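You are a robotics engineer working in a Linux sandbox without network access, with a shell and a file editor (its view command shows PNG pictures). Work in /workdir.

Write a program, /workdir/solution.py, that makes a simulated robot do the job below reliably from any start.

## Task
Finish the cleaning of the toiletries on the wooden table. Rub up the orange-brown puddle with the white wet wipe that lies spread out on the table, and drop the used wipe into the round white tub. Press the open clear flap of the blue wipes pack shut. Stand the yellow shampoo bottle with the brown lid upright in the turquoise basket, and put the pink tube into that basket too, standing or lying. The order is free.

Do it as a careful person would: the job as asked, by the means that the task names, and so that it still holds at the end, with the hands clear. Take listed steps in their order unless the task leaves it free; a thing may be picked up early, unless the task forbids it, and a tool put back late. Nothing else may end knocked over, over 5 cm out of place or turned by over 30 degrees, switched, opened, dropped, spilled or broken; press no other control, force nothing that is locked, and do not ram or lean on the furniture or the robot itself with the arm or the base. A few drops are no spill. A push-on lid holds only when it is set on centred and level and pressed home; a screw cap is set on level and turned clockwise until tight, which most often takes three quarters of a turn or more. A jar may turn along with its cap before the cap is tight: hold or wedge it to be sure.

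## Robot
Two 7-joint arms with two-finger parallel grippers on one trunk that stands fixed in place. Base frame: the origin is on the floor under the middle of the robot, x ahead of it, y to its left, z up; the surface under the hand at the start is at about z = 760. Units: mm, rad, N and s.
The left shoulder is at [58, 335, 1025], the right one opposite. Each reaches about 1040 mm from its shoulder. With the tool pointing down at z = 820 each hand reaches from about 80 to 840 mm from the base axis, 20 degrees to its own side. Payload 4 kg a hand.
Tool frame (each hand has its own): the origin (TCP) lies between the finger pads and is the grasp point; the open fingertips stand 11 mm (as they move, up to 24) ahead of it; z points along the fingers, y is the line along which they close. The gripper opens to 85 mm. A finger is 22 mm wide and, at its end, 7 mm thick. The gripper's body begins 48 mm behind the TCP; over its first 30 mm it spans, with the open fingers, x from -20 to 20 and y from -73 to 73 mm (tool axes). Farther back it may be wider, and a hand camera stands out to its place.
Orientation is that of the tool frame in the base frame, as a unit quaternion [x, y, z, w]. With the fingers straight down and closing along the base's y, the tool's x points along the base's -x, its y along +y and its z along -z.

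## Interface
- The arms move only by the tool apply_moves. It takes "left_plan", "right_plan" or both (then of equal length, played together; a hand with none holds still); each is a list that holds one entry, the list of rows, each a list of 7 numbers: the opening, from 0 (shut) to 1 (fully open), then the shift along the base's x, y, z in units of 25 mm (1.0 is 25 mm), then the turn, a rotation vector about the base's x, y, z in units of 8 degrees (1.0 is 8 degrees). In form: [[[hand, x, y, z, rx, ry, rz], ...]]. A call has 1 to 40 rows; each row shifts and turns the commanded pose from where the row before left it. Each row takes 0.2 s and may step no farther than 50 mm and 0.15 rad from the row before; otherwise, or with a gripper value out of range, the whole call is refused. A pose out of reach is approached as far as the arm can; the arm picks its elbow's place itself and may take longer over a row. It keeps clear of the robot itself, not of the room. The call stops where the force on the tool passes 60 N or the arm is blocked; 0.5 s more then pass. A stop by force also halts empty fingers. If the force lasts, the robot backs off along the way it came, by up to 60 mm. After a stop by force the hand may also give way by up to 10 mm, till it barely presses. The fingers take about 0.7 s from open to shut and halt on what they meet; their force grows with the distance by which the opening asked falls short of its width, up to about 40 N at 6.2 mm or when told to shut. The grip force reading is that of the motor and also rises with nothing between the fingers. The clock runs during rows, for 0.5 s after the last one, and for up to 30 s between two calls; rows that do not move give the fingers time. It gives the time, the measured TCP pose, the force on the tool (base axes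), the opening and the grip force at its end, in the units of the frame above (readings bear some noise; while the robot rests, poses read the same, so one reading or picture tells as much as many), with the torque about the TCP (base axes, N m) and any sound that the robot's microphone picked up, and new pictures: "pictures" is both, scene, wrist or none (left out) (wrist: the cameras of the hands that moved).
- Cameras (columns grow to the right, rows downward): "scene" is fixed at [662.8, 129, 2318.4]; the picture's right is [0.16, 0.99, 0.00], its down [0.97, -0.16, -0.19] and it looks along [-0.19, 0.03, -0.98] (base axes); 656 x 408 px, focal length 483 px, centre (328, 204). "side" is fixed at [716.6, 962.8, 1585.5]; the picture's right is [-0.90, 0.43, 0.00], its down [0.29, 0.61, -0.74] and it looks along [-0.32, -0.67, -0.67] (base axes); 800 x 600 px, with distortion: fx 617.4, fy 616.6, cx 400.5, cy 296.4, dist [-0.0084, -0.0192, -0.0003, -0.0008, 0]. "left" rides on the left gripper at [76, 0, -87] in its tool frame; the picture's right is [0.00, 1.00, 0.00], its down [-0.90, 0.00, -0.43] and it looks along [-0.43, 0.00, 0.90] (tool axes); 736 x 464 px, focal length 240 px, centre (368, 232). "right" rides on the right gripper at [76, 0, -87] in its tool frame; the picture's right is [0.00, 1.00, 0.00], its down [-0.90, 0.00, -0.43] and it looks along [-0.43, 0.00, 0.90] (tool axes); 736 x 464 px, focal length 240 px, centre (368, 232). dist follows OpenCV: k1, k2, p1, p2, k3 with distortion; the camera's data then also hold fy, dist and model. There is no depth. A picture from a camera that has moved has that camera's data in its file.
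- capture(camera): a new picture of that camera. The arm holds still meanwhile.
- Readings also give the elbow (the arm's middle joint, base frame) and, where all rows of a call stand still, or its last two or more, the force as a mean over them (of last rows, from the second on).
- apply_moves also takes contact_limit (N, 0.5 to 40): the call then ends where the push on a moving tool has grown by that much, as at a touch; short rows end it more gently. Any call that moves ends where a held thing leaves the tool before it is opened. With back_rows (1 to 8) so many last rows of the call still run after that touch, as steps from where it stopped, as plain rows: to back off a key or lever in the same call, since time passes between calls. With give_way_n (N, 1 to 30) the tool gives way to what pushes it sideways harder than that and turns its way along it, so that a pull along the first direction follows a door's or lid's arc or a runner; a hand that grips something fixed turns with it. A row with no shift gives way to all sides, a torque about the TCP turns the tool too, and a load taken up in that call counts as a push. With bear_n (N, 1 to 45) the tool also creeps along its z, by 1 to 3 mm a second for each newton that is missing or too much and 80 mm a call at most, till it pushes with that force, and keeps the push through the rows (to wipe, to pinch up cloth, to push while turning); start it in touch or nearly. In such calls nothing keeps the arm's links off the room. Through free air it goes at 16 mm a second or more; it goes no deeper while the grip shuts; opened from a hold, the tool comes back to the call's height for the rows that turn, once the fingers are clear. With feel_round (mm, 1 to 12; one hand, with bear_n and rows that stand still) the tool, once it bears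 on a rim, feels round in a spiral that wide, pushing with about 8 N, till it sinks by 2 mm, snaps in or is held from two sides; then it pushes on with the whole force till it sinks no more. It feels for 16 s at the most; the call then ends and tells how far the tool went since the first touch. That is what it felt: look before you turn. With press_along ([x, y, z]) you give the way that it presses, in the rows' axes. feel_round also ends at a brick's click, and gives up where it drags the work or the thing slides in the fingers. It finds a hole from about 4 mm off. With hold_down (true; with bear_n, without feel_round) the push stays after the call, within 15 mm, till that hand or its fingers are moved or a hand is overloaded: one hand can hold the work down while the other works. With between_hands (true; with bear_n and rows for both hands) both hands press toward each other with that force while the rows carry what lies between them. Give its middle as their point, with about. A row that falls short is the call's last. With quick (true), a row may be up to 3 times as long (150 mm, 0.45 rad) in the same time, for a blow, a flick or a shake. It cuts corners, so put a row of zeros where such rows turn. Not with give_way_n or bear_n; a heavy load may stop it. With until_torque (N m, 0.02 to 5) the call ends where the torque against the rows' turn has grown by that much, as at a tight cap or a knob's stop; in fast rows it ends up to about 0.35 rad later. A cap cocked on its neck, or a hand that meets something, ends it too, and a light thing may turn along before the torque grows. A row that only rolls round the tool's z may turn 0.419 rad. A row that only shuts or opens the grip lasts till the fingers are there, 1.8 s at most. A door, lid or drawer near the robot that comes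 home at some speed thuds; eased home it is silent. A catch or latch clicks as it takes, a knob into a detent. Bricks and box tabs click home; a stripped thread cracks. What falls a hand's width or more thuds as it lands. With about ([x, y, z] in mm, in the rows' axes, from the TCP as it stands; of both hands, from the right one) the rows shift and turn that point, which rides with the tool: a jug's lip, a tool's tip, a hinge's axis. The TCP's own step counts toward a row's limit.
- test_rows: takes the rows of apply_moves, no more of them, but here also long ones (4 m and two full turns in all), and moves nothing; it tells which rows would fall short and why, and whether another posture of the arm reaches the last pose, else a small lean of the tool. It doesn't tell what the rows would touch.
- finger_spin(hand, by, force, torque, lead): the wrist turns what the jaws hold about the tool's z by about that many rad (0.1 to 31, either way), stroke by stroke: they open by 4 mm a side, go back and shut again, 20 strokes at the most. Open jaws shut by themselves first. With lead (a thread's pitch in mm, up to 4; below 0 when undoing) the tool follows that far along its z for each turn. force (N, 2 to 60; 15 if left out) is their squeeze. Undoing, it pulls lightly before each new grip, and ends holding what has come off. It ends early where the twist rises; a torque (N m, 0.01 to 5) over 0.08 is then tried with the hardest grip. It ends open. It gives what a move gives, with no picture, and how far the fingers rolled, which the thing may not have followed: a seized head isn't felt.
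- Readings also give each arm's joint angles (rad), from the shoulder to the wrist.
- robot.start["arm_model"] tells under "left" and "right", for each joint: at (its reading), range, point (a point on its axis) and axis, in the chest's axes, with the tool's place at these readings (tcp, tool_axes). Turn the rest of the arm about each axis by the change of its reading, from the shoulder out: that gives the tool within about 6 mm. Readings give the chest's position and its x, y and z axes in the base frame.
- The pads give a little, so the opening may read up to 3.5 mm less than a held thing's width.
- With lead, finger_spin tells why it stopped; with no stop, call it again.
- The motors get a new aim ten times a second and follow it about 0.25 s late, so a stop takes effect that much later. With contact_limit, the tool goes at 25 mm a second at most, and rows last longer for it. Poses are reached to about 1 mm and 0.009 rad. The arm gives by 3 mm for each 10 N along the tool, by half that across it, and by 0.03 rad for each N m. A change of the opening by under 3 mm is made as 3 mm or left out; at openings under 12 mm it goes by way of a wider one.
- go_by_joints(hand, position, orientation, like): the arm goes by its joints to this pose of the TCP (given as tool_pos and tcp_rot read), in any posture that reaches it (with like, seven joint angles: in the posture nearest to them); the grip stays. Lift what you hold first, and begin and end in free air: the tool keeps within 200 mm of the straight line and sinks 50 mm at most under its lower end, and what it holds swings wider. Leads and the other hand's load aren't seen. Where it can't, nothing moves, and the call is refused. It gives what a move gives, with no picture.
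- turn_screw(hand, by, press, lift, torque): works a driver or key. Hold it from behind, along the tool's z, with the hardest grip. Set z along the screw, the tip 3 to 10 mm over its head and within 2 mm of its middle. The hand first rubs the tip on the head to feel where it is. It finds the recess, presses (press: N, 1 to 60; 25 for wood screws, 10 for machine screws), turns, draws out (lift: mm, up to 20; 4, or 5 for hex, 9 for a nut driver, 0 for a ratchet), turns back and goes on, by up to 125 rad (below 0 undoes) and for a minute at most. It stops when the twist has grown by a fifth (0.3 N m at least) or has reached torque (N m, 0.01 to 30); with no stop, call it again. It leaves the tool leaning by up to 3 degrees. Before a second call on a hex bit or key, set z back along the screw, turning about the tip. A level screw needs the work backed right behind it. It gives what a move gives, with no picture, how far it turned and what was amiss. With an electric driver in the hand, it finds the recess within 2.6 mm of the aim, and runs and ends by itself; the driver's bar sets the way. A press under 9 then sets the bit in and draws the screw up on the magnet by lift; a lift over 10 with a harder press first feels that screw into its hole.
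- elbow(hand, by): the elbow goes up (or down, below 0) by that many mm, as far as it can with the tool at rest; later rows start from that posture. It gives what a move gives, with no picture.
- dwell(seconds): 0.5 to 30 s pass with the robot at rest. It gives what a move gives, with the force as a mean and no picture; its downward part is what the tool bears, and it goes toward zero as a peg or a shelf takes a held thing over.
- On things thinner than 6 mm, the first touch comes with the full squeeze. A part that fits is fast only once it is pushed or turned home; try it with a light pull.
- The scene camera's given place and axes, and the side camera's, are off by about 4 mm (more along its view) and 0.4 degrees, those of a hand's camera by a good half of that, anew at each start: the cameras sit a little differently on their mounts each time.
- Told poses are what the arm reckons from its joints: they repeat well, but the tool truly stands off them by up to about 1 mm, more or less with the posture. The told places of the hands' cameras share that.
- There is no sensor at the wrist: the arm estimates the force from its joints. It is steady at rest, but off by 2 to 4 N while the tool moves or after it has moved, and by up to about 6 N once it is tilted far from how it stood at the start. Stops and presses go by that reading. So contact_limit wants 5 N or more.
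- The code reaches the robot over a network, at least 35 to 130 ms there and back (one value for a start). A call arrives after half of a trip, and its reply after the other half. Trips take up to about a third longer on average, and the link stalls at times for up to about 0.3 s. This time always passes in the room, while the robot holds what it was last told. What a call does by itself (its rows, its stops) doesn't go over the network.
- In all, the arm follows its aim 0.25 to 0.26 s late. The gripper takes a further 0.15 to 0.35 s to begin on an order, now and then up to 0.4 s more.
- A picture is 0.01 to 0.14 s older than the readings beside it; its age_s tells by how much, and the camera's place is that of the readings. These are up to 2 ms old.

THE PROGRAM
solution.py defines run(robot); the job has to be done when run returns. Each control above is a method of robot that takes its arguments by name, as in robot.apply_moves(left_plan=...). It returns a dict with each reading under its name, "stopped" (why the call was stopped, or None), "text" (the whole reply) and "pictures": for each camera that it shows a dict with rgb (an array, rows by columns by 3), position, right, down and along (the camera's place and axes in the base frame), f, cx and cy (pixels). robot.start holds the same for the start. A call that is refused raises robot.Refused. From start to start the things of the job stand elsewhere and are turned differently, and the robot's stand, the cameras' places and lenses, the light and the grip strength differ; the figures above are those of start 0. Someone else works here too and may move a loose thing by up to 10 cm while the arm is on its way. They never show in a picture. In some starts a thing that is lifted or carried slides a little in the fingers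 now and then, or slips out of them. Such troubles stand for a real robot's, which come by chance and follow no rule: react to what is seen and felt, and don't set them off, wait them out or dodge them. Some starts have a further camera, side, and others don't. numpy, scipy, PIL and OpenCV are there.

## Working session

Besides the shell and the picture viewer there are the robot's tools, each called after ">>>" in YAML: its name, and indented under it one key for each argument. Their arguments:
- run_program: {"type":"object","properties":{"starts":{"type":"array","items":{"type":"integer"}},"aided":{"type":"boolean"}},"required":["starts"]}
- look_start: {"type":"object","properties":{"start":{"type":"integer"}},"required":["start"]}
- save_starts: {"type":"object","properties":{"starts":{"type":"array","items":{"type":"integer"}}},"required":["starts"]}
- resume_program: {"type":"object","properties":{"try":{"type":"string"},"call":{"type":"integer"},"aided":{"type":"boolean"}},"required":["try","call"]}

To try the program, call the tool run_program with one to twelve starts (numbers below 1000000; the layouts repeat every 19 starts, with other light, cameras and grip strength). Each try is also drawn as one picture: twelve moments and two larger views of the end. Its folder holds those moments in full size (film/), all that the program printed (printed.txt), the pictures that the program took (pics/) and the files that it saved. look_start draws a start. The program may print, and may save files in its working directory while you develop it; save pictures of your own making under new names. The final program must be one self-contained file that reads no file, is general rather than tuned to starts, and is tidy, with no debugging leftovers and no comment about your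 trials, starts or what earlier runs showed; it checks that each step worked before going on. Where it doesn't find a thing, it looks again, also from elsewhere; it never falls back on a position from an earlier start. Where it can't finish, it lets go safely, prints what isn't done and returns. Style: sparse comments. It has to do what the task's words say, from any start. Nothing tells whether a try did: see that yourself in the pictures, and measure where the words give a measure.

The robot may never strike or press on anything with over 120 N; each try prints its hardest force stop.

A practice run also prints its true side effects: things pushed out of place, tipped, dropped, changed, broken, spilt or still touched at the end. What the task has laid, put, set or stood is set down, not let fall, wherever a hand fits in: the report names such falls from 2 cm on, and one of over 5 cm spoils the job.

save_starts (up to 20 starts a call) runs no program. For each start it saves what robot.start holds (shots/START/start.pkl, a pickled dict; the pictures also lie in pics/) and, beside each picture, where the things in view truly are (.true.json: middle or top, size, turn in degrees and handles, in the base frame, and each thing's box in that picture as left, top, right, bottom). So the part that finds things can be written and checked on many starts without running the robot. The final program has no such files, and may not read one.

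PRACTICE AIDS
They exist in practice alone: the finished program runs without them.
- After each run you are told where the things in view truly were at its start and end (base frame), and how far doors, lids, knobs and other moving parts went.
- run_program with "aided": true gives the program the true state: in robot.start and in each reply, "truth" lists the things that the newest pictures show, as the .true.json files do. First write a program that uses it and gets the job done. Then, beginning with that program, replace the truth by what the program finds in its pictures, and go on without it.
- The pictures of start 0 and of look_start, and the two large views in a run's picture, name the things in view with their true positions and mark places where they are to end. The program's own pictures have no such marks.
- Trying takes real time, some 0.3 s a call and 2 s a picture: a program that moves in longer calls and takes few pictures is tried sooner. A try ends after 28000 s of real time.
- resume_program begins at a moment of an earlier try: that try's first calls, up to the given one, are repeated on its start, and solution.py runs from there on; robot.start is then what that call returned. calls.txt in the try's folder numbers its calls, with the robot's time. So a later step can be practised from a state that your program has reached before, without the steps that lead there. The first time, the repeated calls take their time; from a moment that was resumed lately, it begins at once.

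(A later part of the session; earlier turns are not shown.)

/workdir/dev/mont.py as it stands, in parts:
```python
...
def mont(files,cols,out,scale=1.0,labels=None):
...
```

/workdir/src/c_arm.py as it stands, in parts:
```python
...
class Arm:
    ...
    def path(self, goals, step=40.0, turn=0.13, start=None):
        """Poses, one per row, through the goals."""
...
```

```bash
cd /workdir && ls -la . src dev && cat src/a_head.py
```

```text
.:
total 56
drwxr-xr-x  8 agent agent  4096 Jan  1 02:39 .
drwxr-xr-x 22 root  root   4096 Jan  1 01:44 ..
drwxr-xr-x  2 agent agent  4096 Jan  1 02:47 dev
-rw-r--r--  1 agent agent     0 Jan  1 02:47 log.txt
drwxr-xr-x  2 agent agent  4096 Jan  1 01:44 pics
drwxr-xr-x 20 agent agent  4096 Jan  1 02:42 runs
drwxr-xr-x 22 agent agent  4096 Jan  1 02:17 shots
-rw-r--r--  1 agent agent 23080 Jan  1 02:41 solution.py
drwxr-xr-x  2 agent agent  4096 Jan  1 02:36 src
drwxr-xr-x  3 agent agent  4096 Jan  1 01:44 start0

dev:
total 6428
drwxr-xr-x 2 agent agent    4096 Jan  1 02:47 .
drwxr-xr-x 8 agent agent    4096 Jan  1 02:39 ..
-rw-r--r-- 1 agent agent    2617 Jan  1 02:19 base.py
-rw-r--r-- 1 agent agent    2153 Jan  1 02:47 col.py
-rw-r--r-- 1 agent agent     530 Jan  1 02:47 data.py
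-rw-r--r-- 1 agent agent    1249 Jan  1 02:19 e1.py
-rw-r--r-- 1 agent agent    1422 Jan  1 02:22 e2.py
-rw-r--r-- 1 agent agent    1955 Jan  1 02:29 e3.py
-rw-r--r-- 1 agent agent    5868 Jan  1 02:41 e4.py
-rw-r--r-- 1 agent agent 3534372 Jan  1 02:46 m1.png
-rw-r--r-- 1 agent agent 2988478 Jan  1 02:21 m2.png
-rw-r--r-- 1 agent agent     841 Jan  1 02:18 mont.py
-rw-r--r-- 1 agent agent     653 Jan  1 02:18 summ.py
-rw-r--r-- 1 agent agent     864 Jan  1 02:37 t1.py
-rw-r--r-- 1 agent agent    1089 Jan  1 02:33 util.py

src:
total 32
drwxr-xr-x 2 agent agent 4096 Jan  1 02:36 .
drwxr-xr-x 8 agent agent 4096 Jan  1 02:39 ..
-rw-r--r-- 1 agent agent 5911 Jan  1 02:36 a_head.py
-rw-r--r-- 1 agent agent 5387 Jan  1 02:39 c_arm.py
-rw-r--r-- 1 agent agent 5914 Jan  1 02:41 d_plan.py
"""Tidy the toiletries: tube and shampoo into the basket, flap shut, puddle wiped, wipe binned."""
from dataclasses import dataclass

import cv2
import numpy as np
from scipy import ndimage, optimize
from scipy.spatial import ConvexHull, cKDTree
from scipy.spatial.transform import Rotation

TABLE = 760.0
UP = np.array([0.0, 0.0, 1.0])
SIDE = {"left": 1, "right": -1}
FULL_OPENING = 85.0
WRIST_LENGTH, FOREARM, UPPER_ARM = 309.5, 314.4, 420.8


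# ---------------------------------------------------------------- geometry

def spin(axis, degrees):
    return Rotation.from_rotvec(np.radians(degrees) * np.asarray(axis, float)).as_matrix()


def heading(vector):
    return np.degrees(np.arctan2(vector[1], vector[0]))


def wrap(degrees):
    return (degrees + 180) % 360 - 180


def unit(vector):
    return vector / np.linalg.norm(vector)


@dataclass
class Pose:
    p: np.ndarray
    R: np.ndarray

    def __matmul__(self, other):
        return Pose(self.p + self.R @ other.p, self.R @ other.R)

    def inverse(self):
        return Pose(-self.R.T @ self.p, self.R.T)

    def apply(self, points):
        return np.asarray(points, float) @ self.R.T + self.p

    def shifted(self, by):
        return Pose(self.p + by, self.R)

    def backed(self, distance):
        return self.shifted(-distance * self.R[:, 2])

    def at_height(self, z):
        return self.shifted((z - self.p[2]) * UP)


def standing(x, y, yaw, z=TABLE):
    return Pose(np.array([x, y, z], float), spin(UP, yaw))


def tool_pose(point, azimuth, tilt=0.0):
    """Fingers down, camera toward the azimuth, fingertips leaning that way by the tilt."""
    lean = spin([0, -1, 0], tilt) @ np.diag([1.0, -1.0, -1.0])
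    return Pose(np.array(point, float), spin(UP, azimuth) @ lean)


def split_turn(R):
    """A tool orientation as an azimuth and the lean (rotation vector) that is left over."""
    turn = R @ np.diag([1.0, -1.0, -1.0])
    quat = Rotation.from_matrix(turn).as_quat()
    azimuth = np.degrees(2 * np.arctan2(quat[2], quat[3]))
    return azimuth, Rotation.from_matrix(spin(UP, -azimuth) @ turn).as_rotvec()


def join_turn(azimuth, lean):
    return spin(UP, azimuth) @ Rotation.from_rotvec(lean).as_matrix() @ np.diag([1.0, -1.0, -1.0])


class Shape:
    """A body lofted through rounded sections (height, half width, half depth), foot at the origin."""

    def __init__(self, sections, squareness):
        self.sections = np.array(sections, float)
        self.squareness = squareness
        self.height = self.sections[-1, 0]
        self.outline = np.vstack([self.ring(z, 28) for z in self.sections[:, 0]])
        self.hull = self.outline[ConvexHull(self.outline).vertices]
        self.middle = np.array([0, 0, self.height / 2])
        count = int(1.6 * self.sections[:, 1:].sum(1).max())
        self.skin = np.vstack([self.ring(z, count) for z in np.linspace(0, self.height, int(self.height / 4))])

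    def half_size(self, z):
        return np.array([np.interp(z, self.sections[:, 0], self.sections[:, k]) for k in (1, 2)])

    def ring(self, z, count):
        angle = np.linspace(0, 2 * np.pi, count, endpoint=False)
        ray = np.column_stack([np.cos(angle), np.sin(angle)])
        ray /= np.linalg.norm(ray, self.squareness, axis=1, keepdims=True)
        return np.column_stack([ray * self.half_size(z), np.full(count, z)])


SHAPES = {
    "bottle": Shape([(0, 25, 13), (5, 28, 15.5), (60, 32.5, 17.5), (110, 34.5, 18), (130, 33, 17), (168, 26, 13.5)], 2.5),
    "tube": Shape([(0, 16.5, 16.5), (22, 17.5, 17.5), (70, 26.5, 15), (103, 29, 10.5), (123, 23, 6), (135, 7, 2)], 2.0),
    "basket": Shape([(0, 107, 68), (70, 122, 83), (72, 131, 92), (80, 131, 92)], 9.0),
    "tub": Shape([(0, 50, 50), (105, 65.5, 65.5)], 2.0),
    "pack": Shape([(0, 120, 52), (18, 136, 63), (36, 85, 48)], 9.0),
}
BASKET_FLOOR = 4.0
BASKET_INSIDE = Shape([(0, 103, 64), (80, 120, 81)], 9.0)


def tip_length(opening):
    """How far the fingertips stand ahead of the TCP."""
    return np.sqrt(57.15 ** 2 - (opening / 2 - 4.9) ** 2) - 32.6


def hand_spheres(opening):
    """The gripper, its camera and the wrist as rows of x, y, z, radius in the tool frame."""
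    tip, half = tip_length(opening), opening / 2
    knuckle, elbow = np.array([half + 20, tip - 50]), np.array([57, -60 - 0.26 * opening])
    finger = [(x, half + 4, tip - 4, 4) for x in (-7, 0, 7)]
    finger += [(x, half + 6.5, tip - back, 6.5) for x in (-5, 5) for back in (12, 21, 30, 38)]
    finger += [(x, half + 8, tip - 46, 9) for x in (-9, 9)]
    finger += [(x, half / 2 + 8, tip - 66, 9) for x in (-10, 10)]
    finger += [(x, *(knuckle + k * (elbow - knuckle)), 10) for x in (-6, 6) for k in (0, 0.33, 0.67, 1)]
    finger += [(0, 6, -67, 20), (0, 22, -82, 22), (62, 24, -160, 24), (-42, 6, -92, 17)]
    finger = np.array(finger, float)
    body = [(80, 0, -96, 21), (55, 0, -115, 14), (62, 0, -160, 24), (0, 0, -125, 44)]
    body += [(0, 0, -back, 48) for back in range(160, 320, 30)]
    return np.vstack([finger, finger * [1, -1, 1, 1], body])


class Room:
    """Clearance from a cloud of surface points and from the table top."""
    FAR = 40.0

    def __init__(self, clouds):
        self.tree = cKDTree(np.vstack(clouds))

    def gap(self, poses, spheres, floor=None):
        points = np.vstack([pose.apply(spheres[:, :3]) for pose in poses])
        radii = np.tile(spheres[:, 3], len(poses))
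        distance = self.tree.query(points, distance_upper_bound=self.FAR + radii.max())[0]
        if floor is not None:
            distance = np.minimum(distance, points[:, 2] - floor)
        return min(self.FAR, (distance - radii).min())


def as_spheres(points):
    return np.column_stack([points, np.zeros(len(points))])


def line(start, end, spacing=12.0):
    count = 1 + int(np.ceil(np.linalg.norm(end.p - start.p) / spacing))
    return [start.shifted(k * (end.p - start.p)) for k in np.linspace(0, 1, count)]
```

```bash
cd /workdir && cat src/c_arm.py src/d_plan.py
```

```text
# ---------------------------------------------------------------- the arms

class Trouble(Exception):
    """A step did not go as planned; it is tried again after a new look."""


class Arm:
    def __init__(self, robot, state, name):
        self.robot, self.state, self.name = robot, state, name
        self.side = SIDE[name]
        self.shoulder = np.add(state["chest position"], state["arm_model"][name]["point"][1])
        self.asked = FULL_OPENING

    def reading(self, what):
        return self.state[f"{self.name}_{what}"]

    @property
    def pose(self):
        return Pose(np.array(self.reading("tool_pos"), float), Rotation.from_quat(self.reading("tcp_rot")).as_matrix())

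    def azimuth(self, pose, roll=0.0):
        """The tool's azimuth, unwrapped so that the last joint stays within its range."""
        centre = heading(pose.backed(WRIST_LENGTH).p - self.shoulder) + roll
        return centre + wrap(split_turn(pose.R)[0] - centre)

    def strain(self, pose):
        """Zero for an easy pose, one and more where the arm cannot be counted on to reach it."""
        reach = pose.backed(WRIST_LENGTH).p - self.shoulder
        span = np.linalg.norm(reach)
        if not 270 < span < UPPER_ARM + FOREARM - 8:
            return 9.0
        along = reach / span
        dip = np.arccos((span ** 2 + FOREARM ** 2 - UPPER_ARM ** 2) / (2 * span * FOREARM))
        forearm = np.cos(dip) * along - np.sin(dip) * unit(UP - along[2] * along)
        bend = np.arccos(forearm @ pose.R[:, 2])
        roll = abs(self.azimuth(pose) - heading(reach))
        return max(0.0, (span - 670) / 55, (330 - span) / 60, (0.5 - bend) / 0.8, (bend - 1.6) / 0.4, (roll - 100) / 55)

    def path(self, goals, step=40.0, turn=0.13, start=None):
        """Poses, one per row, through the goals."""
        if start is None:
            here = self.pose
            azimuth = self.azimuth(here, -self.side * np.degrees(self.reading("joint angles")[6]))
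        else:
            here, azimuth = start, self.azimuth(start)
        poses = [here]
        for goal in goals:
            lean, goal_lean, goal_azimuth = split_turn(here.R)[1], split_turn(goal.R)[1], self.azimuth(goal)
            angle = np.hypot(np.radians(goal_azimuth - azimuth), np.linalg.norm(goal_lean - lean))
            count = max(1, int(np.ceil(max(np.linalg.norm(goal.p - here.p) / step, angle / turn))))
            for k in np.linspace(0, 1, count + 1)[1:]:
                R = join_turn(azimuth + k * (goal_azimuth - azimuth), lean + k * (goal_lean - lean))
                poses.append(Pose(here.p + k * (goal.p - here.p), R))
            here, azimuth = goal, goal_azimuth
        return poses

    def rows(self, poses):
        rows = []
        for a, b in zip(poses, poses[1:]):
            turn = np.degrees(Rotation.from_matrix(b.R @ a.R.T).as_rotvec())
            rows.append([self.asked / FULL_OPENING, *((b.p - a.p) / 25).tolist(), *(turn / 8).tolist()])
        return rows

    def still(self, count):
        return [[self.asked / FULL_OPENING] + [0.0] * 6 for _ in range(count)]

    def play(self, rows, **options):
        for first in range(0, len(rows), 40):
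            reply = self.robot.apply_moves(**{f"{self.name}_plan": [rows[first:first + 40]]}, **options)
            self.state.update(reply)
            if reply["stopped"]:
                break
        return reply

    def move(self, *goals, step=40.0, turn=0.13, **options):
        """Go through the goals; returns why the move was stopped, if it was."""
        return self.play(self.rows(self.path(goals, step, turn)), **options)["stopped"]

    def go(self, *goals, step=40.0, turn=0.13, within=3.0):
        """A move through free air that has to arrive."""
        for _ in range(3):
            stopped = self.move(*goals, step=step, turn=turn)
            if stopped:
                raise Trouble(f"the {self.name} arm was stopped: {stopped}")
            goals = goals[-1:]
            off = goals[0].inverse() @ self.pose
            if np.linalg.norm(off.p) < within and Rotation.from_matrix(off.R).magnitude() < 0.01 * within:
                return
        raise Trouble(f"the {self.name} arm did not reach its goal")

    def grip(self, opening):
        self.asked = float(np.clip(opening, 0, FULL_OPENING))
        self.play(self.still(1))

    def lift_elbow(self):
        reach = self.pose.backed(WRIST_LENGTH).p - self.shoulder
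        span = np.linalg.norm(reach)
        rise = np.arccos(np.clip((span ** 2 + UPPER_ARM ** 2 - FOREARM ** 2) / (2 * span * UPPER_ARM), -1, 1))
        highest = self.shoulder[2] + UPPER_ARM * np.sin(rise + np.arcsin(reach[2] / span))
        if highest - self.reading("elbow")[2] > 15:
            self.state.update(self.robot.elbow(hand=self.name, by=float(highest - self.reading("elbow")[2] - 3)))

    def swing_to(self, pose):
        """By the joints, into the plain elbow-up posture; for high poses and an empty hand."""
        toward = np.radians(heading(pose.backed(WRIST_LENGTH).p - self.shoulder))
        roll = np.radians(self.azimuth(pose)) - toward
        like = [-self.side * toward, 0.3, 0.0, 1.7, 0.0, 0.9, -self.side * roll]
        self.state.update(self.robot.go_by_joints(
            hand=self.name, position=pose.p.tolist(), orientation=Rotation.from_matrix(pose.R).as_quat().tolist(),
            like=[float(angle) for angle in like]))


# ---------------------------------------------------------------- planning

GRIP_HEIGHTS = {"bottle": (122, 110, 95), "tube": (95, 80, 65)}
GRIP_ASKEW = {"bottle": (0, -12, 12), "tube": (0, -10, 10, -20, 20, -28, 28, -36, 36)}
GRIP_ASKEW_COST = {"bottle": 20, "tube": 50}
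HOVER = 75.0


@dataclass
class Grasp:
    arm: Arm
    tool: Pose
    held: Pose  # the tool in the frame of the thing
    width: float
    opening: float
    cost: float


def crowding(gap, wanted, least):
    return np.inf if gap < least else (max(0.0, wanted - gap) / (wanted - least)) ** 2


def grip_frames(name):
    """Tool poses in a thing's frame: as approached, as held once the jaws have squared it up, and a cost."""
    for askew in GRIP_ASKEW[name]:
        for flat, base in ((True, 90), (True, 270), (False, 0), (False, 180)):
            if not flat and abs(askew) > 20:
                continue
            for roll in np.arange(-180, 180, 7.5):
                square = spin(UP, base - 90) @ spin([0, 1, 0], roll) @ np.diag([-1.0, 1.0, -1.0])
                turned = spin(UP, askew) @ square
                for rank, height in enumerate(GRIP_HEIGHTS[name]):
                    cost = 0.15 * rank + (0 if flat else 0.8) + abs(askew) / GRIP_ASKEW_COST[name]
                    back = 8 if name == "bottle" else 2
                    yield Pose(height * UP, turned).backed(back), Pose(height * UP, square if flat else turned).backed(back), cost


def find_grasps(arms, name, pose, room):
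    """Clear and reachable grasps of a thing, best first."""
    shape = SHAPES[name]
    itself = Room([pose.apply(shape.skin)])
    found = []
    for local, held, cost in grip_frames(name):
        tool = pose @ local
        if tool.R[2, 2] > -0.33 or abs(tool.R[2, 1]) > 0.6:
            continue
        width = np.ptp(shape.ring(held.p[2], 28) @ held.R[:, 1])
        raised = max(0.0, TABLE + 2 + tip_length(width) * -tool.R[2, 2] + 11 * abs(tool.R[2, 0]) - tool.p[2])
        tool, held = tool.shifted(raised * UP), held.shifted(raised * pose.R[2])
        strains = [max(arm.strain(p) for p in (tool.backed(HOVER), tool, tool.shifted(100 * UP))) for arm in arms]
        if min(strains) >= 1:
            continue
        way_in = line(tool.backed(HOVER), tool)
        near = shape.skin[abs(shape.skin[:, 2] - local.p[2]) < 25]
        opening = min(FULL_OPENING, np.ptp(near @ local.R[:, 1]) + 22)
        hand = hand_spheres(opening)
        cost += crowding(itself.gap(way_in, hand), 8, 3) + 3 * crowding(room.gap(way_in, hand), 22, 4)
        if np.isfinite(cost) and room.gap([tool], hand_spheres(width), TABLE) > 0.5:
            cost += 0.5 * (1 + tool.R[2, 2]) + 3 * tool.R[2, 1] ** 2
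            found += [Grasp(arm, tool, held, width, opening, cost + strain ** 2)
                      for arm, strain in zip(arms, strains) if strain < 1]
    return sorted(found, key=lambda grasp: grasp.cost)


def find_place(grasp, name, spots, room, yaw_now):
    """The best upright pose among the spots (position, cost) for a thing held in this grasp."""
    shape, arm = SHAPES[name], grasp.arm
    if grasp.held.R[2, 2] > -0.25:
        return np.inf, None
    options = []
    for position, spot_cost in spots:
        for yaw in range(0, 360, 15):
            pose = Pose(position, spin(UP, yaw))
            tool = pose @ grasp.held
            strain = max(arm.strain(p) for p in (tool, tool.backed(HOVER), tool.shifted(110 * UP)))
            if strain < 1:
                options.append((spot_cost + strain ** 2 + abs(wrap(yaw - yaw_now)) / 600, pose))
    best = np.inf, None
    body, hand = as_spheres(shape.outline), hand_spheres(min(grasp.opening, grasp.width + 20))
    for cost, pose in sorted(options, key=lambda option: option[0]):
        if cost >= best[0]:
            break
        tool = pose @ grasp.held
        cost += 3 * crowding(room.gap(line(pose, pose.shifted(100 * UP), 25), body), 30, 9)
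        if cost < best[0]:
            sweep = line(tool, tool.shifted(100 * UP), 20) + line(tool, tool.backed(HOVER), 20)
            cost += 3 * crowding(room.gap(sweep, hand, TABLE - 10), 24, 6)
        if cost < best[0]:
            best = cost, pose
    return best


def plan_transfer(arms, name, pose, spots, room):
    """The cheapest pair of a grasp and a place."""
    best = np.inf, None, None
    for grasp in find_grasps(arms, name, pose, room):
        if grasp.cost >= best[0]:
            break
        cost, place = find_place(grasp, name, spots, room, heading(pose.R[:, 0]))
        if grasp.cost + cost < best[0]:
            best = grasp.cost + cost, grasp, place
    return best


def basket_spots(basket, name):
    """Places on the basket's floor; the tube keeps to an end to leave room for the bottle."""
    spots = []
    for x in (-72, -55, -30, 0, 30, 55, 72):
        for y in (-25, 0, 25):
            cost = abs(y) / 100 + ((72 - abs(x)) / 50 if name == "tube" else 0)
            spots.append((basket.apply([x, y, BASKET_FLOOR]), cost))
    return spots


def route(arm, goal, room, spheres, start=None, margin=22.0):
    """Waypoints to a goal: straight if that is clear, else over the top, as low as is clear."""
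    here = start or arm.pose
    wanted = min(margin, room.gap([here, goal], spheres) - 1)
    low = max(here.p[2], goal.p[2])
    choices = [[goal]] + [[here.at_height(z), goal.at_height(z), goal] for z in np.arange(low, low + 260, 15)]
    best = -np.inf, None
    for waypoints in choices:
        poses = arm.path(waypoints, 15, 0.08, start)
        gap = room.gap(poses, spheres)
        if len(waypoints) > 1:
            gap = min(gap, room.gap(arm.path(waypoints[1:2], 15, 0.08, waypoints[0]), spheres) - (margin - wanted))
        if gap >= wanted:
            return waypoints
        if gap > best[0]:
            best = gap, waypoints
    if best[0] < min(3.0, wanted):
        raise Trouble("no clear way for the hand")
    return best[1]
```

```bash
cd /workdir && cat dev/e4.py dev/util.py dev/data.py dev/col.py dev/mont.py
```

```text
import time, pickle
_log=open('log.txt','w')
def log(*a): print(*a, file=_log, flush=True)
class Spy:
    def __init__(s, robot):
        s.r = robot; s.start = robot.start; s.Refused = robot.Refused; s.T = {}; s.n=0; s.see(robot.start); s.pics=[]
    def see(s, rep):
        for t in rep.get('truth', []):
            n = t['name']
            if n not in ('wet wipe','waste tub','shampoo bottle','face wash tube','plastic basket','wipes pack'): continue
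            o = s.T.get(n); s.T[n] = t
            if o and (np.linalg.norm(np.subtract(o['centre'], t['centre'])) > 1.5 or abs(o.get('yaw',0)-t.get('yaw',0))>1 or o.get('tilt')!=t.get('tilt')):
                log('      TRUE', n, o['centre'], '->', t['centre'], t.get('yaw'), t.get('tilt'))
    def __getattr__(s, k):
        f = getattr(s.r, k)
        def g(**kw):
            rep = f(**kw); s.n+=1
            if k in ('apply_moves','elbow','go_by_joints'):
                h = kw.get('hand') or ('left' if 'left_plan' in kw else 'right')
                log(f"   #{s.n} t={rep['t']} {h} {len(kw[h+'_plan'][0]) if k=='apply_moves' else k}", rep[h+'_tool_pos'], 'F', rep[h+'_force'], 'op', rep[h+'_opening'], 'q', np.round(rep[h+'_joint angles'],1).tolist(), rep['stopped'] or '', [l for l in rep['text'].split('\n') if 'heard' in l] or '')
            for c,p in rep.get('pictures',{}).items(): s.pics.append((c,p,rep.get('truth')))
            s.see(rep)
            return rep
        return g
NAMES = dict(bottle='shampoo bottle', tube='face wash tube', basket='plastic basket', tub='waste tub', pack='wipes pack')
def run(robot):
    robot = Spy(robot); state = dict(robot.start)
    arms = [Arm(robot, state, n) for n in ('left','right')]
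    def true(n):
        t = robot.T[NAMES[n]]
        return standing(*t['centre'][:2], t['yaw'])
    tb = true('tube').p - [854,272,760]
    clutter = [Pose(np.array([x,y,760])+tb, spin(UP,90)).apply(Shape([(0,a,b),(h-30,a,b),(h-29,16,16),(h,16,16)],4).skin) for x,y,a,b,h in ((852,188,34,20,179),(854,-9,28,19,175),(840,-97,30,19,187),(838,-198,37,20,150),(833,-304,21,17,136))]
    def room(but):
        c = list(clutter)+[true(n).apply(SHAPES[n].skin) for n in NAMES if n != but]+[true('basket').apply(BASKET_INSIDE.skin)]
        return Room(c)
    def park(arm, rm):
        
        if arm.pose.p[2] < 1040: arm.move(arm.pose.at_height(1050).shifted(np.array([min(0,600-arm.pose.p[0])/3,0,0])))
        arm.swing_to(tool_pose([480, 380*arm.side, 1080], -20*arm.side, 20))
    for a in arms: park(a, room(''))
    for c in ('scene','left','right'): robot.capture(camera=c)
    for name in ('tube','bottle'):
      for attempt in range(3):
        try:
            if robot.T[NAMES[name]]['tilt'] not in (0,180,1,179): print('FALLEN', robot.T[NAMES[name]]); break
            t0=time.time(); pose = true(name)
            cost, g, place = plan_transfer(arms, name, pose, basket_spots(true('basket'), name), room(name))
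            if g is None: print('NO PLAN', name); break
            arm = g.arm; tool = g.tool
            log('PLAN', name, arm.name, 'cost %.2f %.2f'%(cost,g.cost), 'h', g.held.p[2], 'w', g.width, 'tilt %.0f'%np.degrees(np.arccos(-tool.R[2,2])), 'az %.0f'%split_turn(tool.R)[0], 'place', (true('basket').inverse()@place).p.round(), 'az %.0f'%split_turn((place@g.held).R)[0], 'dt %.1f'%(time.time()-t0))
            arm.asked = g.opening
            arm.go(*route(arm, tool.backed(HOVER), room(''), hand_spheres(g.opening)))
            arm.lift_elbow(); robot.capture(camera=arm.name)
            if np.linalg.norm(true(name).p-pose.p)>5: print('MOVED'); continue
            arm.go(tool, step=20)
            arm.grip(0)
            held = np.vstack([hand_spheres(g.width), as_spheres(g.held.inverse().apply(SHAPES[name].outline))])
            arm.go(tool.shifted(30*UP), step=15)
            robot.capture(camera=arm.name)
            for _ in range(3):
                bk = true('basket')
                cost, place = find_place(g, name, basket_spots(bk, name), room(name), heading((arm.pose@g.held.inverse()).R[:,0]))
                down = place @ g.held
                arm.go(*route(arm, down.shifted(100*UP), room(name), held), step=30)
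                arm.lift_elbow(); robot.capture(camera=arm.name); robot.capture(camera='scene')
                if np.linalg.norm(true('basket').p-bk.p)<5: break
            arm.go(down.shifted(25*UP), step=25)
            arm.move(down.shifted(-10*UP), step=3, contact_limit=5)
            arm.grip(min(g.opening, g.width+20))
            arm.move(arm.pose.backed(HOVER), step=20)
            robot.capture(camera=arm.name)
            arm.asked=85
            park(arm, room(''))
            break
        except Trouble as e:
            print('TROUBLE', e); robot.capture(camera=arm.name); robot.capture(camera='scene')
            arm.grip(g.opening); arm.move(arm.pose.backed(HOVER), step=20); park(arm, room('')); robot.capture(camera=arm.name)
    arm = arms[1]
    for _ in range(3):
        pk = true('pack'); az = heading(pk.R[:,0])+180
        arm.go(*route(arm, tool_pose(pk.p+[0,0,200], az, 15), room(''), hand_spheres(85))); robot.capture(camera='right')
        arm.go(tool_pose(pk.p+[0,0,140], az, 0)); robot.capture(camera='right')
        if np.linalg.norm(true('pack').p-pk.p)<5: break
    park(arm, room(''))
    arm = arms[0]
    w = np.array(robot.T['wet wipe']['centre'])
    arm.go(*route(arm, tool_pose(w+[-20,90,170], 0, 10), room(''), hand_spheres(85))); robot.capture(camera='left')
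    arm.go(*route(arm, tool_pose(w+[0,0,60], -80, 0), room(''), hand_spheres(85))); robot.capture(camera='left')
    arm.go(*route(arm, tool_pose(true('tub').p+[0,0,190], 0, 0), room(''), hand_spheres(85))); robot.capture(camera='left')
    park(arm, room(''))
    for c in ('scene','left','right'): robot.capture(camera=c)
    pickle.dump(robot.pics, open('pics.pkl','wb'))
import numpy as np, cv2, pickle, json
def proj(p, X):
    d = np.asarray(X,float) - p['position']
    z = d@p['along']; x = d@p['right']/z; y = d@p['down']/z
    if p.get('dist') is not None:
        k1,k2,p1,p2,k3 = p['dist']; r2=x*x+y*y; k=1+r2*(k1+r2*(k2+r2*k3))
        x,y = x*k+2*p1*x*y+p2*(r2+2*x*x), y*k+p1*(r2+2*y*y)+2*p2*x*y
    return np.stack([p['cx']+p['f']*x, p['cy']+p.get('fy',p['f'])*y],-1)
def rect(p, O, U, V, ur, vr, s=3, grid=10, gamma=1.0):
    u = np.arange(ur[0],ur[1],1/s); v = np.arange(vr[1],vr[0],-1/s)
    X = np.asarray(O)+u[None,:,None]*np.asarray(U)+v[:,None,None]*np.asarray(V)
    m = proj(p,X).astype(np.float32)
    im = cv2.remap(p['rgb'][:,:,::-1].copy(), m[...,0], m[...,1], cv2.INTER_CUBIC)
    im = (255*(im/255.)**gamma).astype(np.uint8)
    if grid:
        for a in range(int(np.ceil(ur[0]/grid))*grid, ur[1], grid):
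            for b in range(int(np.ceil(vr[0]/grid))*grid, vr[1], grid):
                c=(int((a-ur[0])*s), int((vr[1]-b)*s))
                cv2.circle(im,c,1,(0,0,255) if (a%50==0 or b%50==0) else (0,255,0),-1)
    return im
import pickle, glob, json, os, numpy as np
NAMES = dict(bottle='shampoo bottle', tube='face wash tube', basket='plastic basket', tub='waste tub', pack='wipes pack', wipe='wet wipe')
def shots(s):
    st=pickle.load(open(f'/workdir/shots/{s}/start.pkl','rb'))
    T={}
    for f in glob.glob(f'/workdir/shots/{s}/pics/*.true.json'):
        for t in json.load(open(f))['things']: T[t['name']]=t
    pics = st['pictures'] if 'pictures' in st else {c:st[c] for c in ('scene','side','left','right') if c in st}
    return st, pics, T
import sys; sys.path[:0]=['/workdir','/workdir/dev']
from util import *; from data import *
from solution import *
def sil(p,X,er=1):
    m=np.zeros(p['rgb'].shape[:2],np.uint8)
    if ((X-p['position'])@p['along']).min()<20: return m>0
    cv2.fillConvexPoly(m,cv2.convexHull(np.round(proj(p,X)).astype(np.int32)),1)
    return cv2.erode(m,np.ones((3,3),np.uint8),iterations=er)>0
rows={}; px={}
for s in range(20):
    st,pics,T=shots(s)
    P={n:standing(*T[NAMES[n]]['centre'][:2],T[NAMES[n]].get('yaw',0)) for n in NAMES}
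    off=P['wipe'].p-[371,25,760]
    for c,p in pics.items():
        rgb=cv2.GaussianBlur(p['rgb'].astype(np.float32),(0,0),0.7)
        hsv=cv2.cvtColor(rgb/255,cv2.COLOR_RGB2HSV)
        B=SHAPES['bottle'].skin
        ring=np.array([[np.cos(a),np.sin(a),0] for a in np.arange(0,6.28,.3)])
        M={'wood':sil(p,np.array([[250,-350,760],[250,800,760],[800,800,760],[800,-350,760]])+off)&(abs(hsv[...,0]-32)<14)&(hsv[...,1]>.3),
           'yellow':sil(p,P['bottle'].apply(B[B[:,2]<100]))&~sil(p,P['bottle'].apply(B[B[:,2]>125]),0),
           'lid':sil(p,P['bottle'].apply(B[B[:,2]>135])),
           'tube':sil(p,P['tube'].apply(SHAPES['tube'].skin)),
           'tub':sil(p,P['tub'].apply(SHAPES['tub'].skin),3),
           'wipe':sil(p,np.array(T['wet wipe']['corners']),2),
           'pud':sil(p,ring*20+[396,180,760]+off),
           'peach':sil(p,ring*12+[838,-198,830]+off),
           'wall':sil(p,np.array([[1000,100,1000],[1000,500,1000],[1000,500,900],[1000,100,900]])+off,2),
           }
        ref=np.median(rgb[M['wood']],0)
        for k,m in M.items():
            if m.sum()<15: continue
            v=rgb[m]; med=np.median(v,0)
            if med.max()<45: continue
            n=med/ref*np.array([130,91,48.])
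            h=lambda x:cv2.cvtColor(np.float32([[x]])/255,cv2.COLOR_RGB2HSV)[0,0]
            a,b=h(med),h(n); a[0]=(a[0]+60)%360-60;b[0]=(b[0]+60)%360-60
            rows.setdefault(k,[]).append([*a,*b])
for k,r in rows.items():
    r=np.array(r); print('%-7s'%k,len(r),' | '.join(' '.join('%.2f'%x if j%3 else '%.0f'%x for x in np.percentile(r[:,j],[3,15,50,85,97])) for j in range(6)))
import sys,cv2,numpy as np
def mont(files,cols,out,scale=1.0,labels=None):
    ims=[]
    for i,f in enumerate(files):
        im=cv2.imread(f) if isinstance(f,str) else f
        if im is None: continue
        im=cv2.resize(im,None,fx=scale,fy=scale,interpolation=cv2.INTER_AREA if scale<1 else cv2.INTER_CUBIC)
        lab=labels[i] if labels else (f if isinstance(f,str) else str(i))
        cv2.putText(im,lab[-40:],(4,14),0,0.45,(0,255,255),1)
        ims.append(im)
    h=max(i.shape[0] for i in ims); w=max(i.shape[1] for i in ims)
    rows=(len(ims)+cols-1)//cols
    M=np.zeros((rows*h,cols*w,3),np.uint8)
    for k,im in enumerate(ims):
        r,c=divmod(k,cols); M[r*h:r*h+im.shape[0],c*w:c*w+im.shape[1]]=im
    cv2.imwrite(out,M)
if __name__=='__main__':
    mont(sys.argv[4:],int(sys.argv[2]),sys.argv[1],float(sys.argv[3]))
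```

```bash
cd /workdir && sed -i 's/^from util import \*; from data import \*$/from solution import */; 3s/.*/from util import *; from data import */' dev/col.py && head -4 dev/col.py && python dev/col.py; python - <<'E'
import sys; sys.path[:0]=['dev']
from mont import mont
import glob
mont([f'shots/{s}/pics/000_scene.png' for s in range(12)],3,'dev/m1.png',1.0)
E
ls shots/0 shots/0/pics
```

```text
import sys; sys.path[:0]=['/workdir','/workdir/dev']
from solution import *
from util import *; from data import *
def sil(p,X,er=1):
wood    80 32 33 34 35 37 | 0.52 0.54 0.57 0.60 0.61 | 0.37 0.39 0.44 0.50 0.53 | 31 31 31 31 31 | 0.63 0.63 0.63 0.63 0.63 | 0.51 0.51 0.51 0.51 0.51
yellow  71 41 45 47 49 55 | 0.52 0.64 0.68 0.71 0.77 | 0.25 0.28 0.35 0.43 0.52 | 39 41 43 44 48 | 0.56 0.69 0.72 0.77 0.79 | 0.30 0.34 0.42 0.50 0.52
lid     70 27 29 31 34 39 | 0.37 0.44 0.51 0.58 0.64 | 0.20 0.24 0.28 0.32 0.37 | 27 28 29 31 36 | 0.47 0.54 0.58 0.64 0.69 | 0.25 0.28 0.33 0.36 0.38
tube    61 5 13 16 19 58 | 0.17 0.29 0.34 0.39 0.43 | 0.21 0.33 0.43 0.49 0.52 | 10 15 18 20 27 | 0.24 0.37 0.44 0.48 0.51 | 0.27 0.39 0.51 0.55 0.58
tub     74 35 42 50 85 118 | 0.06 0.07 0.10 0.15 0.18 | 0.29 0.33 0.38 0.47 0.52 | 33 34 38 42 45 | 0.18 0.19 0.22 0.26 0.29 | 0.34 0.39 0.44 0.52 0.60
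wipe    80 16 141 199 213 224 | 0.01 0.02 0.04 0.08 0.13 | 0.55 0.60 0.65 0.74 0.78 | 24 28 33 37 39 | 0.06 0.07 0.09 0.14 0.17 | 0.68 0.70 0.73 0.75 0.78
pud     80 29 29 30 31 39 | 0.26 0.58 0.62 0.65 0.67 | 0.43 0.46 0.52 0.59 0.63 | 28 28 28 29 30 | 0.38 0.65 0.68 0.70 0.70 | 0.56 0.58 0.61 0.62 0.64
peach   57 -21 24 33 105 279 | 0.03 0.12 0.18 0.27 0.37 | 0.22 0.31 0.47 0.57 0.70 | -37 26 29 50 128 | 0.15 0.20 0.30 0.35 0.44 | 0.25 0.36 0.54 0.63 0.71
wall    36 173 181 189 195 210 | 0.07 0.10 0.13 0.18 0.21 | 0.18 0.45 0.52 0.56 0.64 | 39 82 104 146 174 | 0.06 0.06 0.07 0.10 0.12 | 0.17 0.52 0.55 0.59 0.62
shots/0:
pics
start.pkl

shots/0/pics:
000_left.json
000_left.png
000_left.true.json
000_right.json
000_right.png
000_right.true.json
000_scene.json
000_scene.png
000_scene.true.json
000_side.json
000_side.png
000_side.true.json
```

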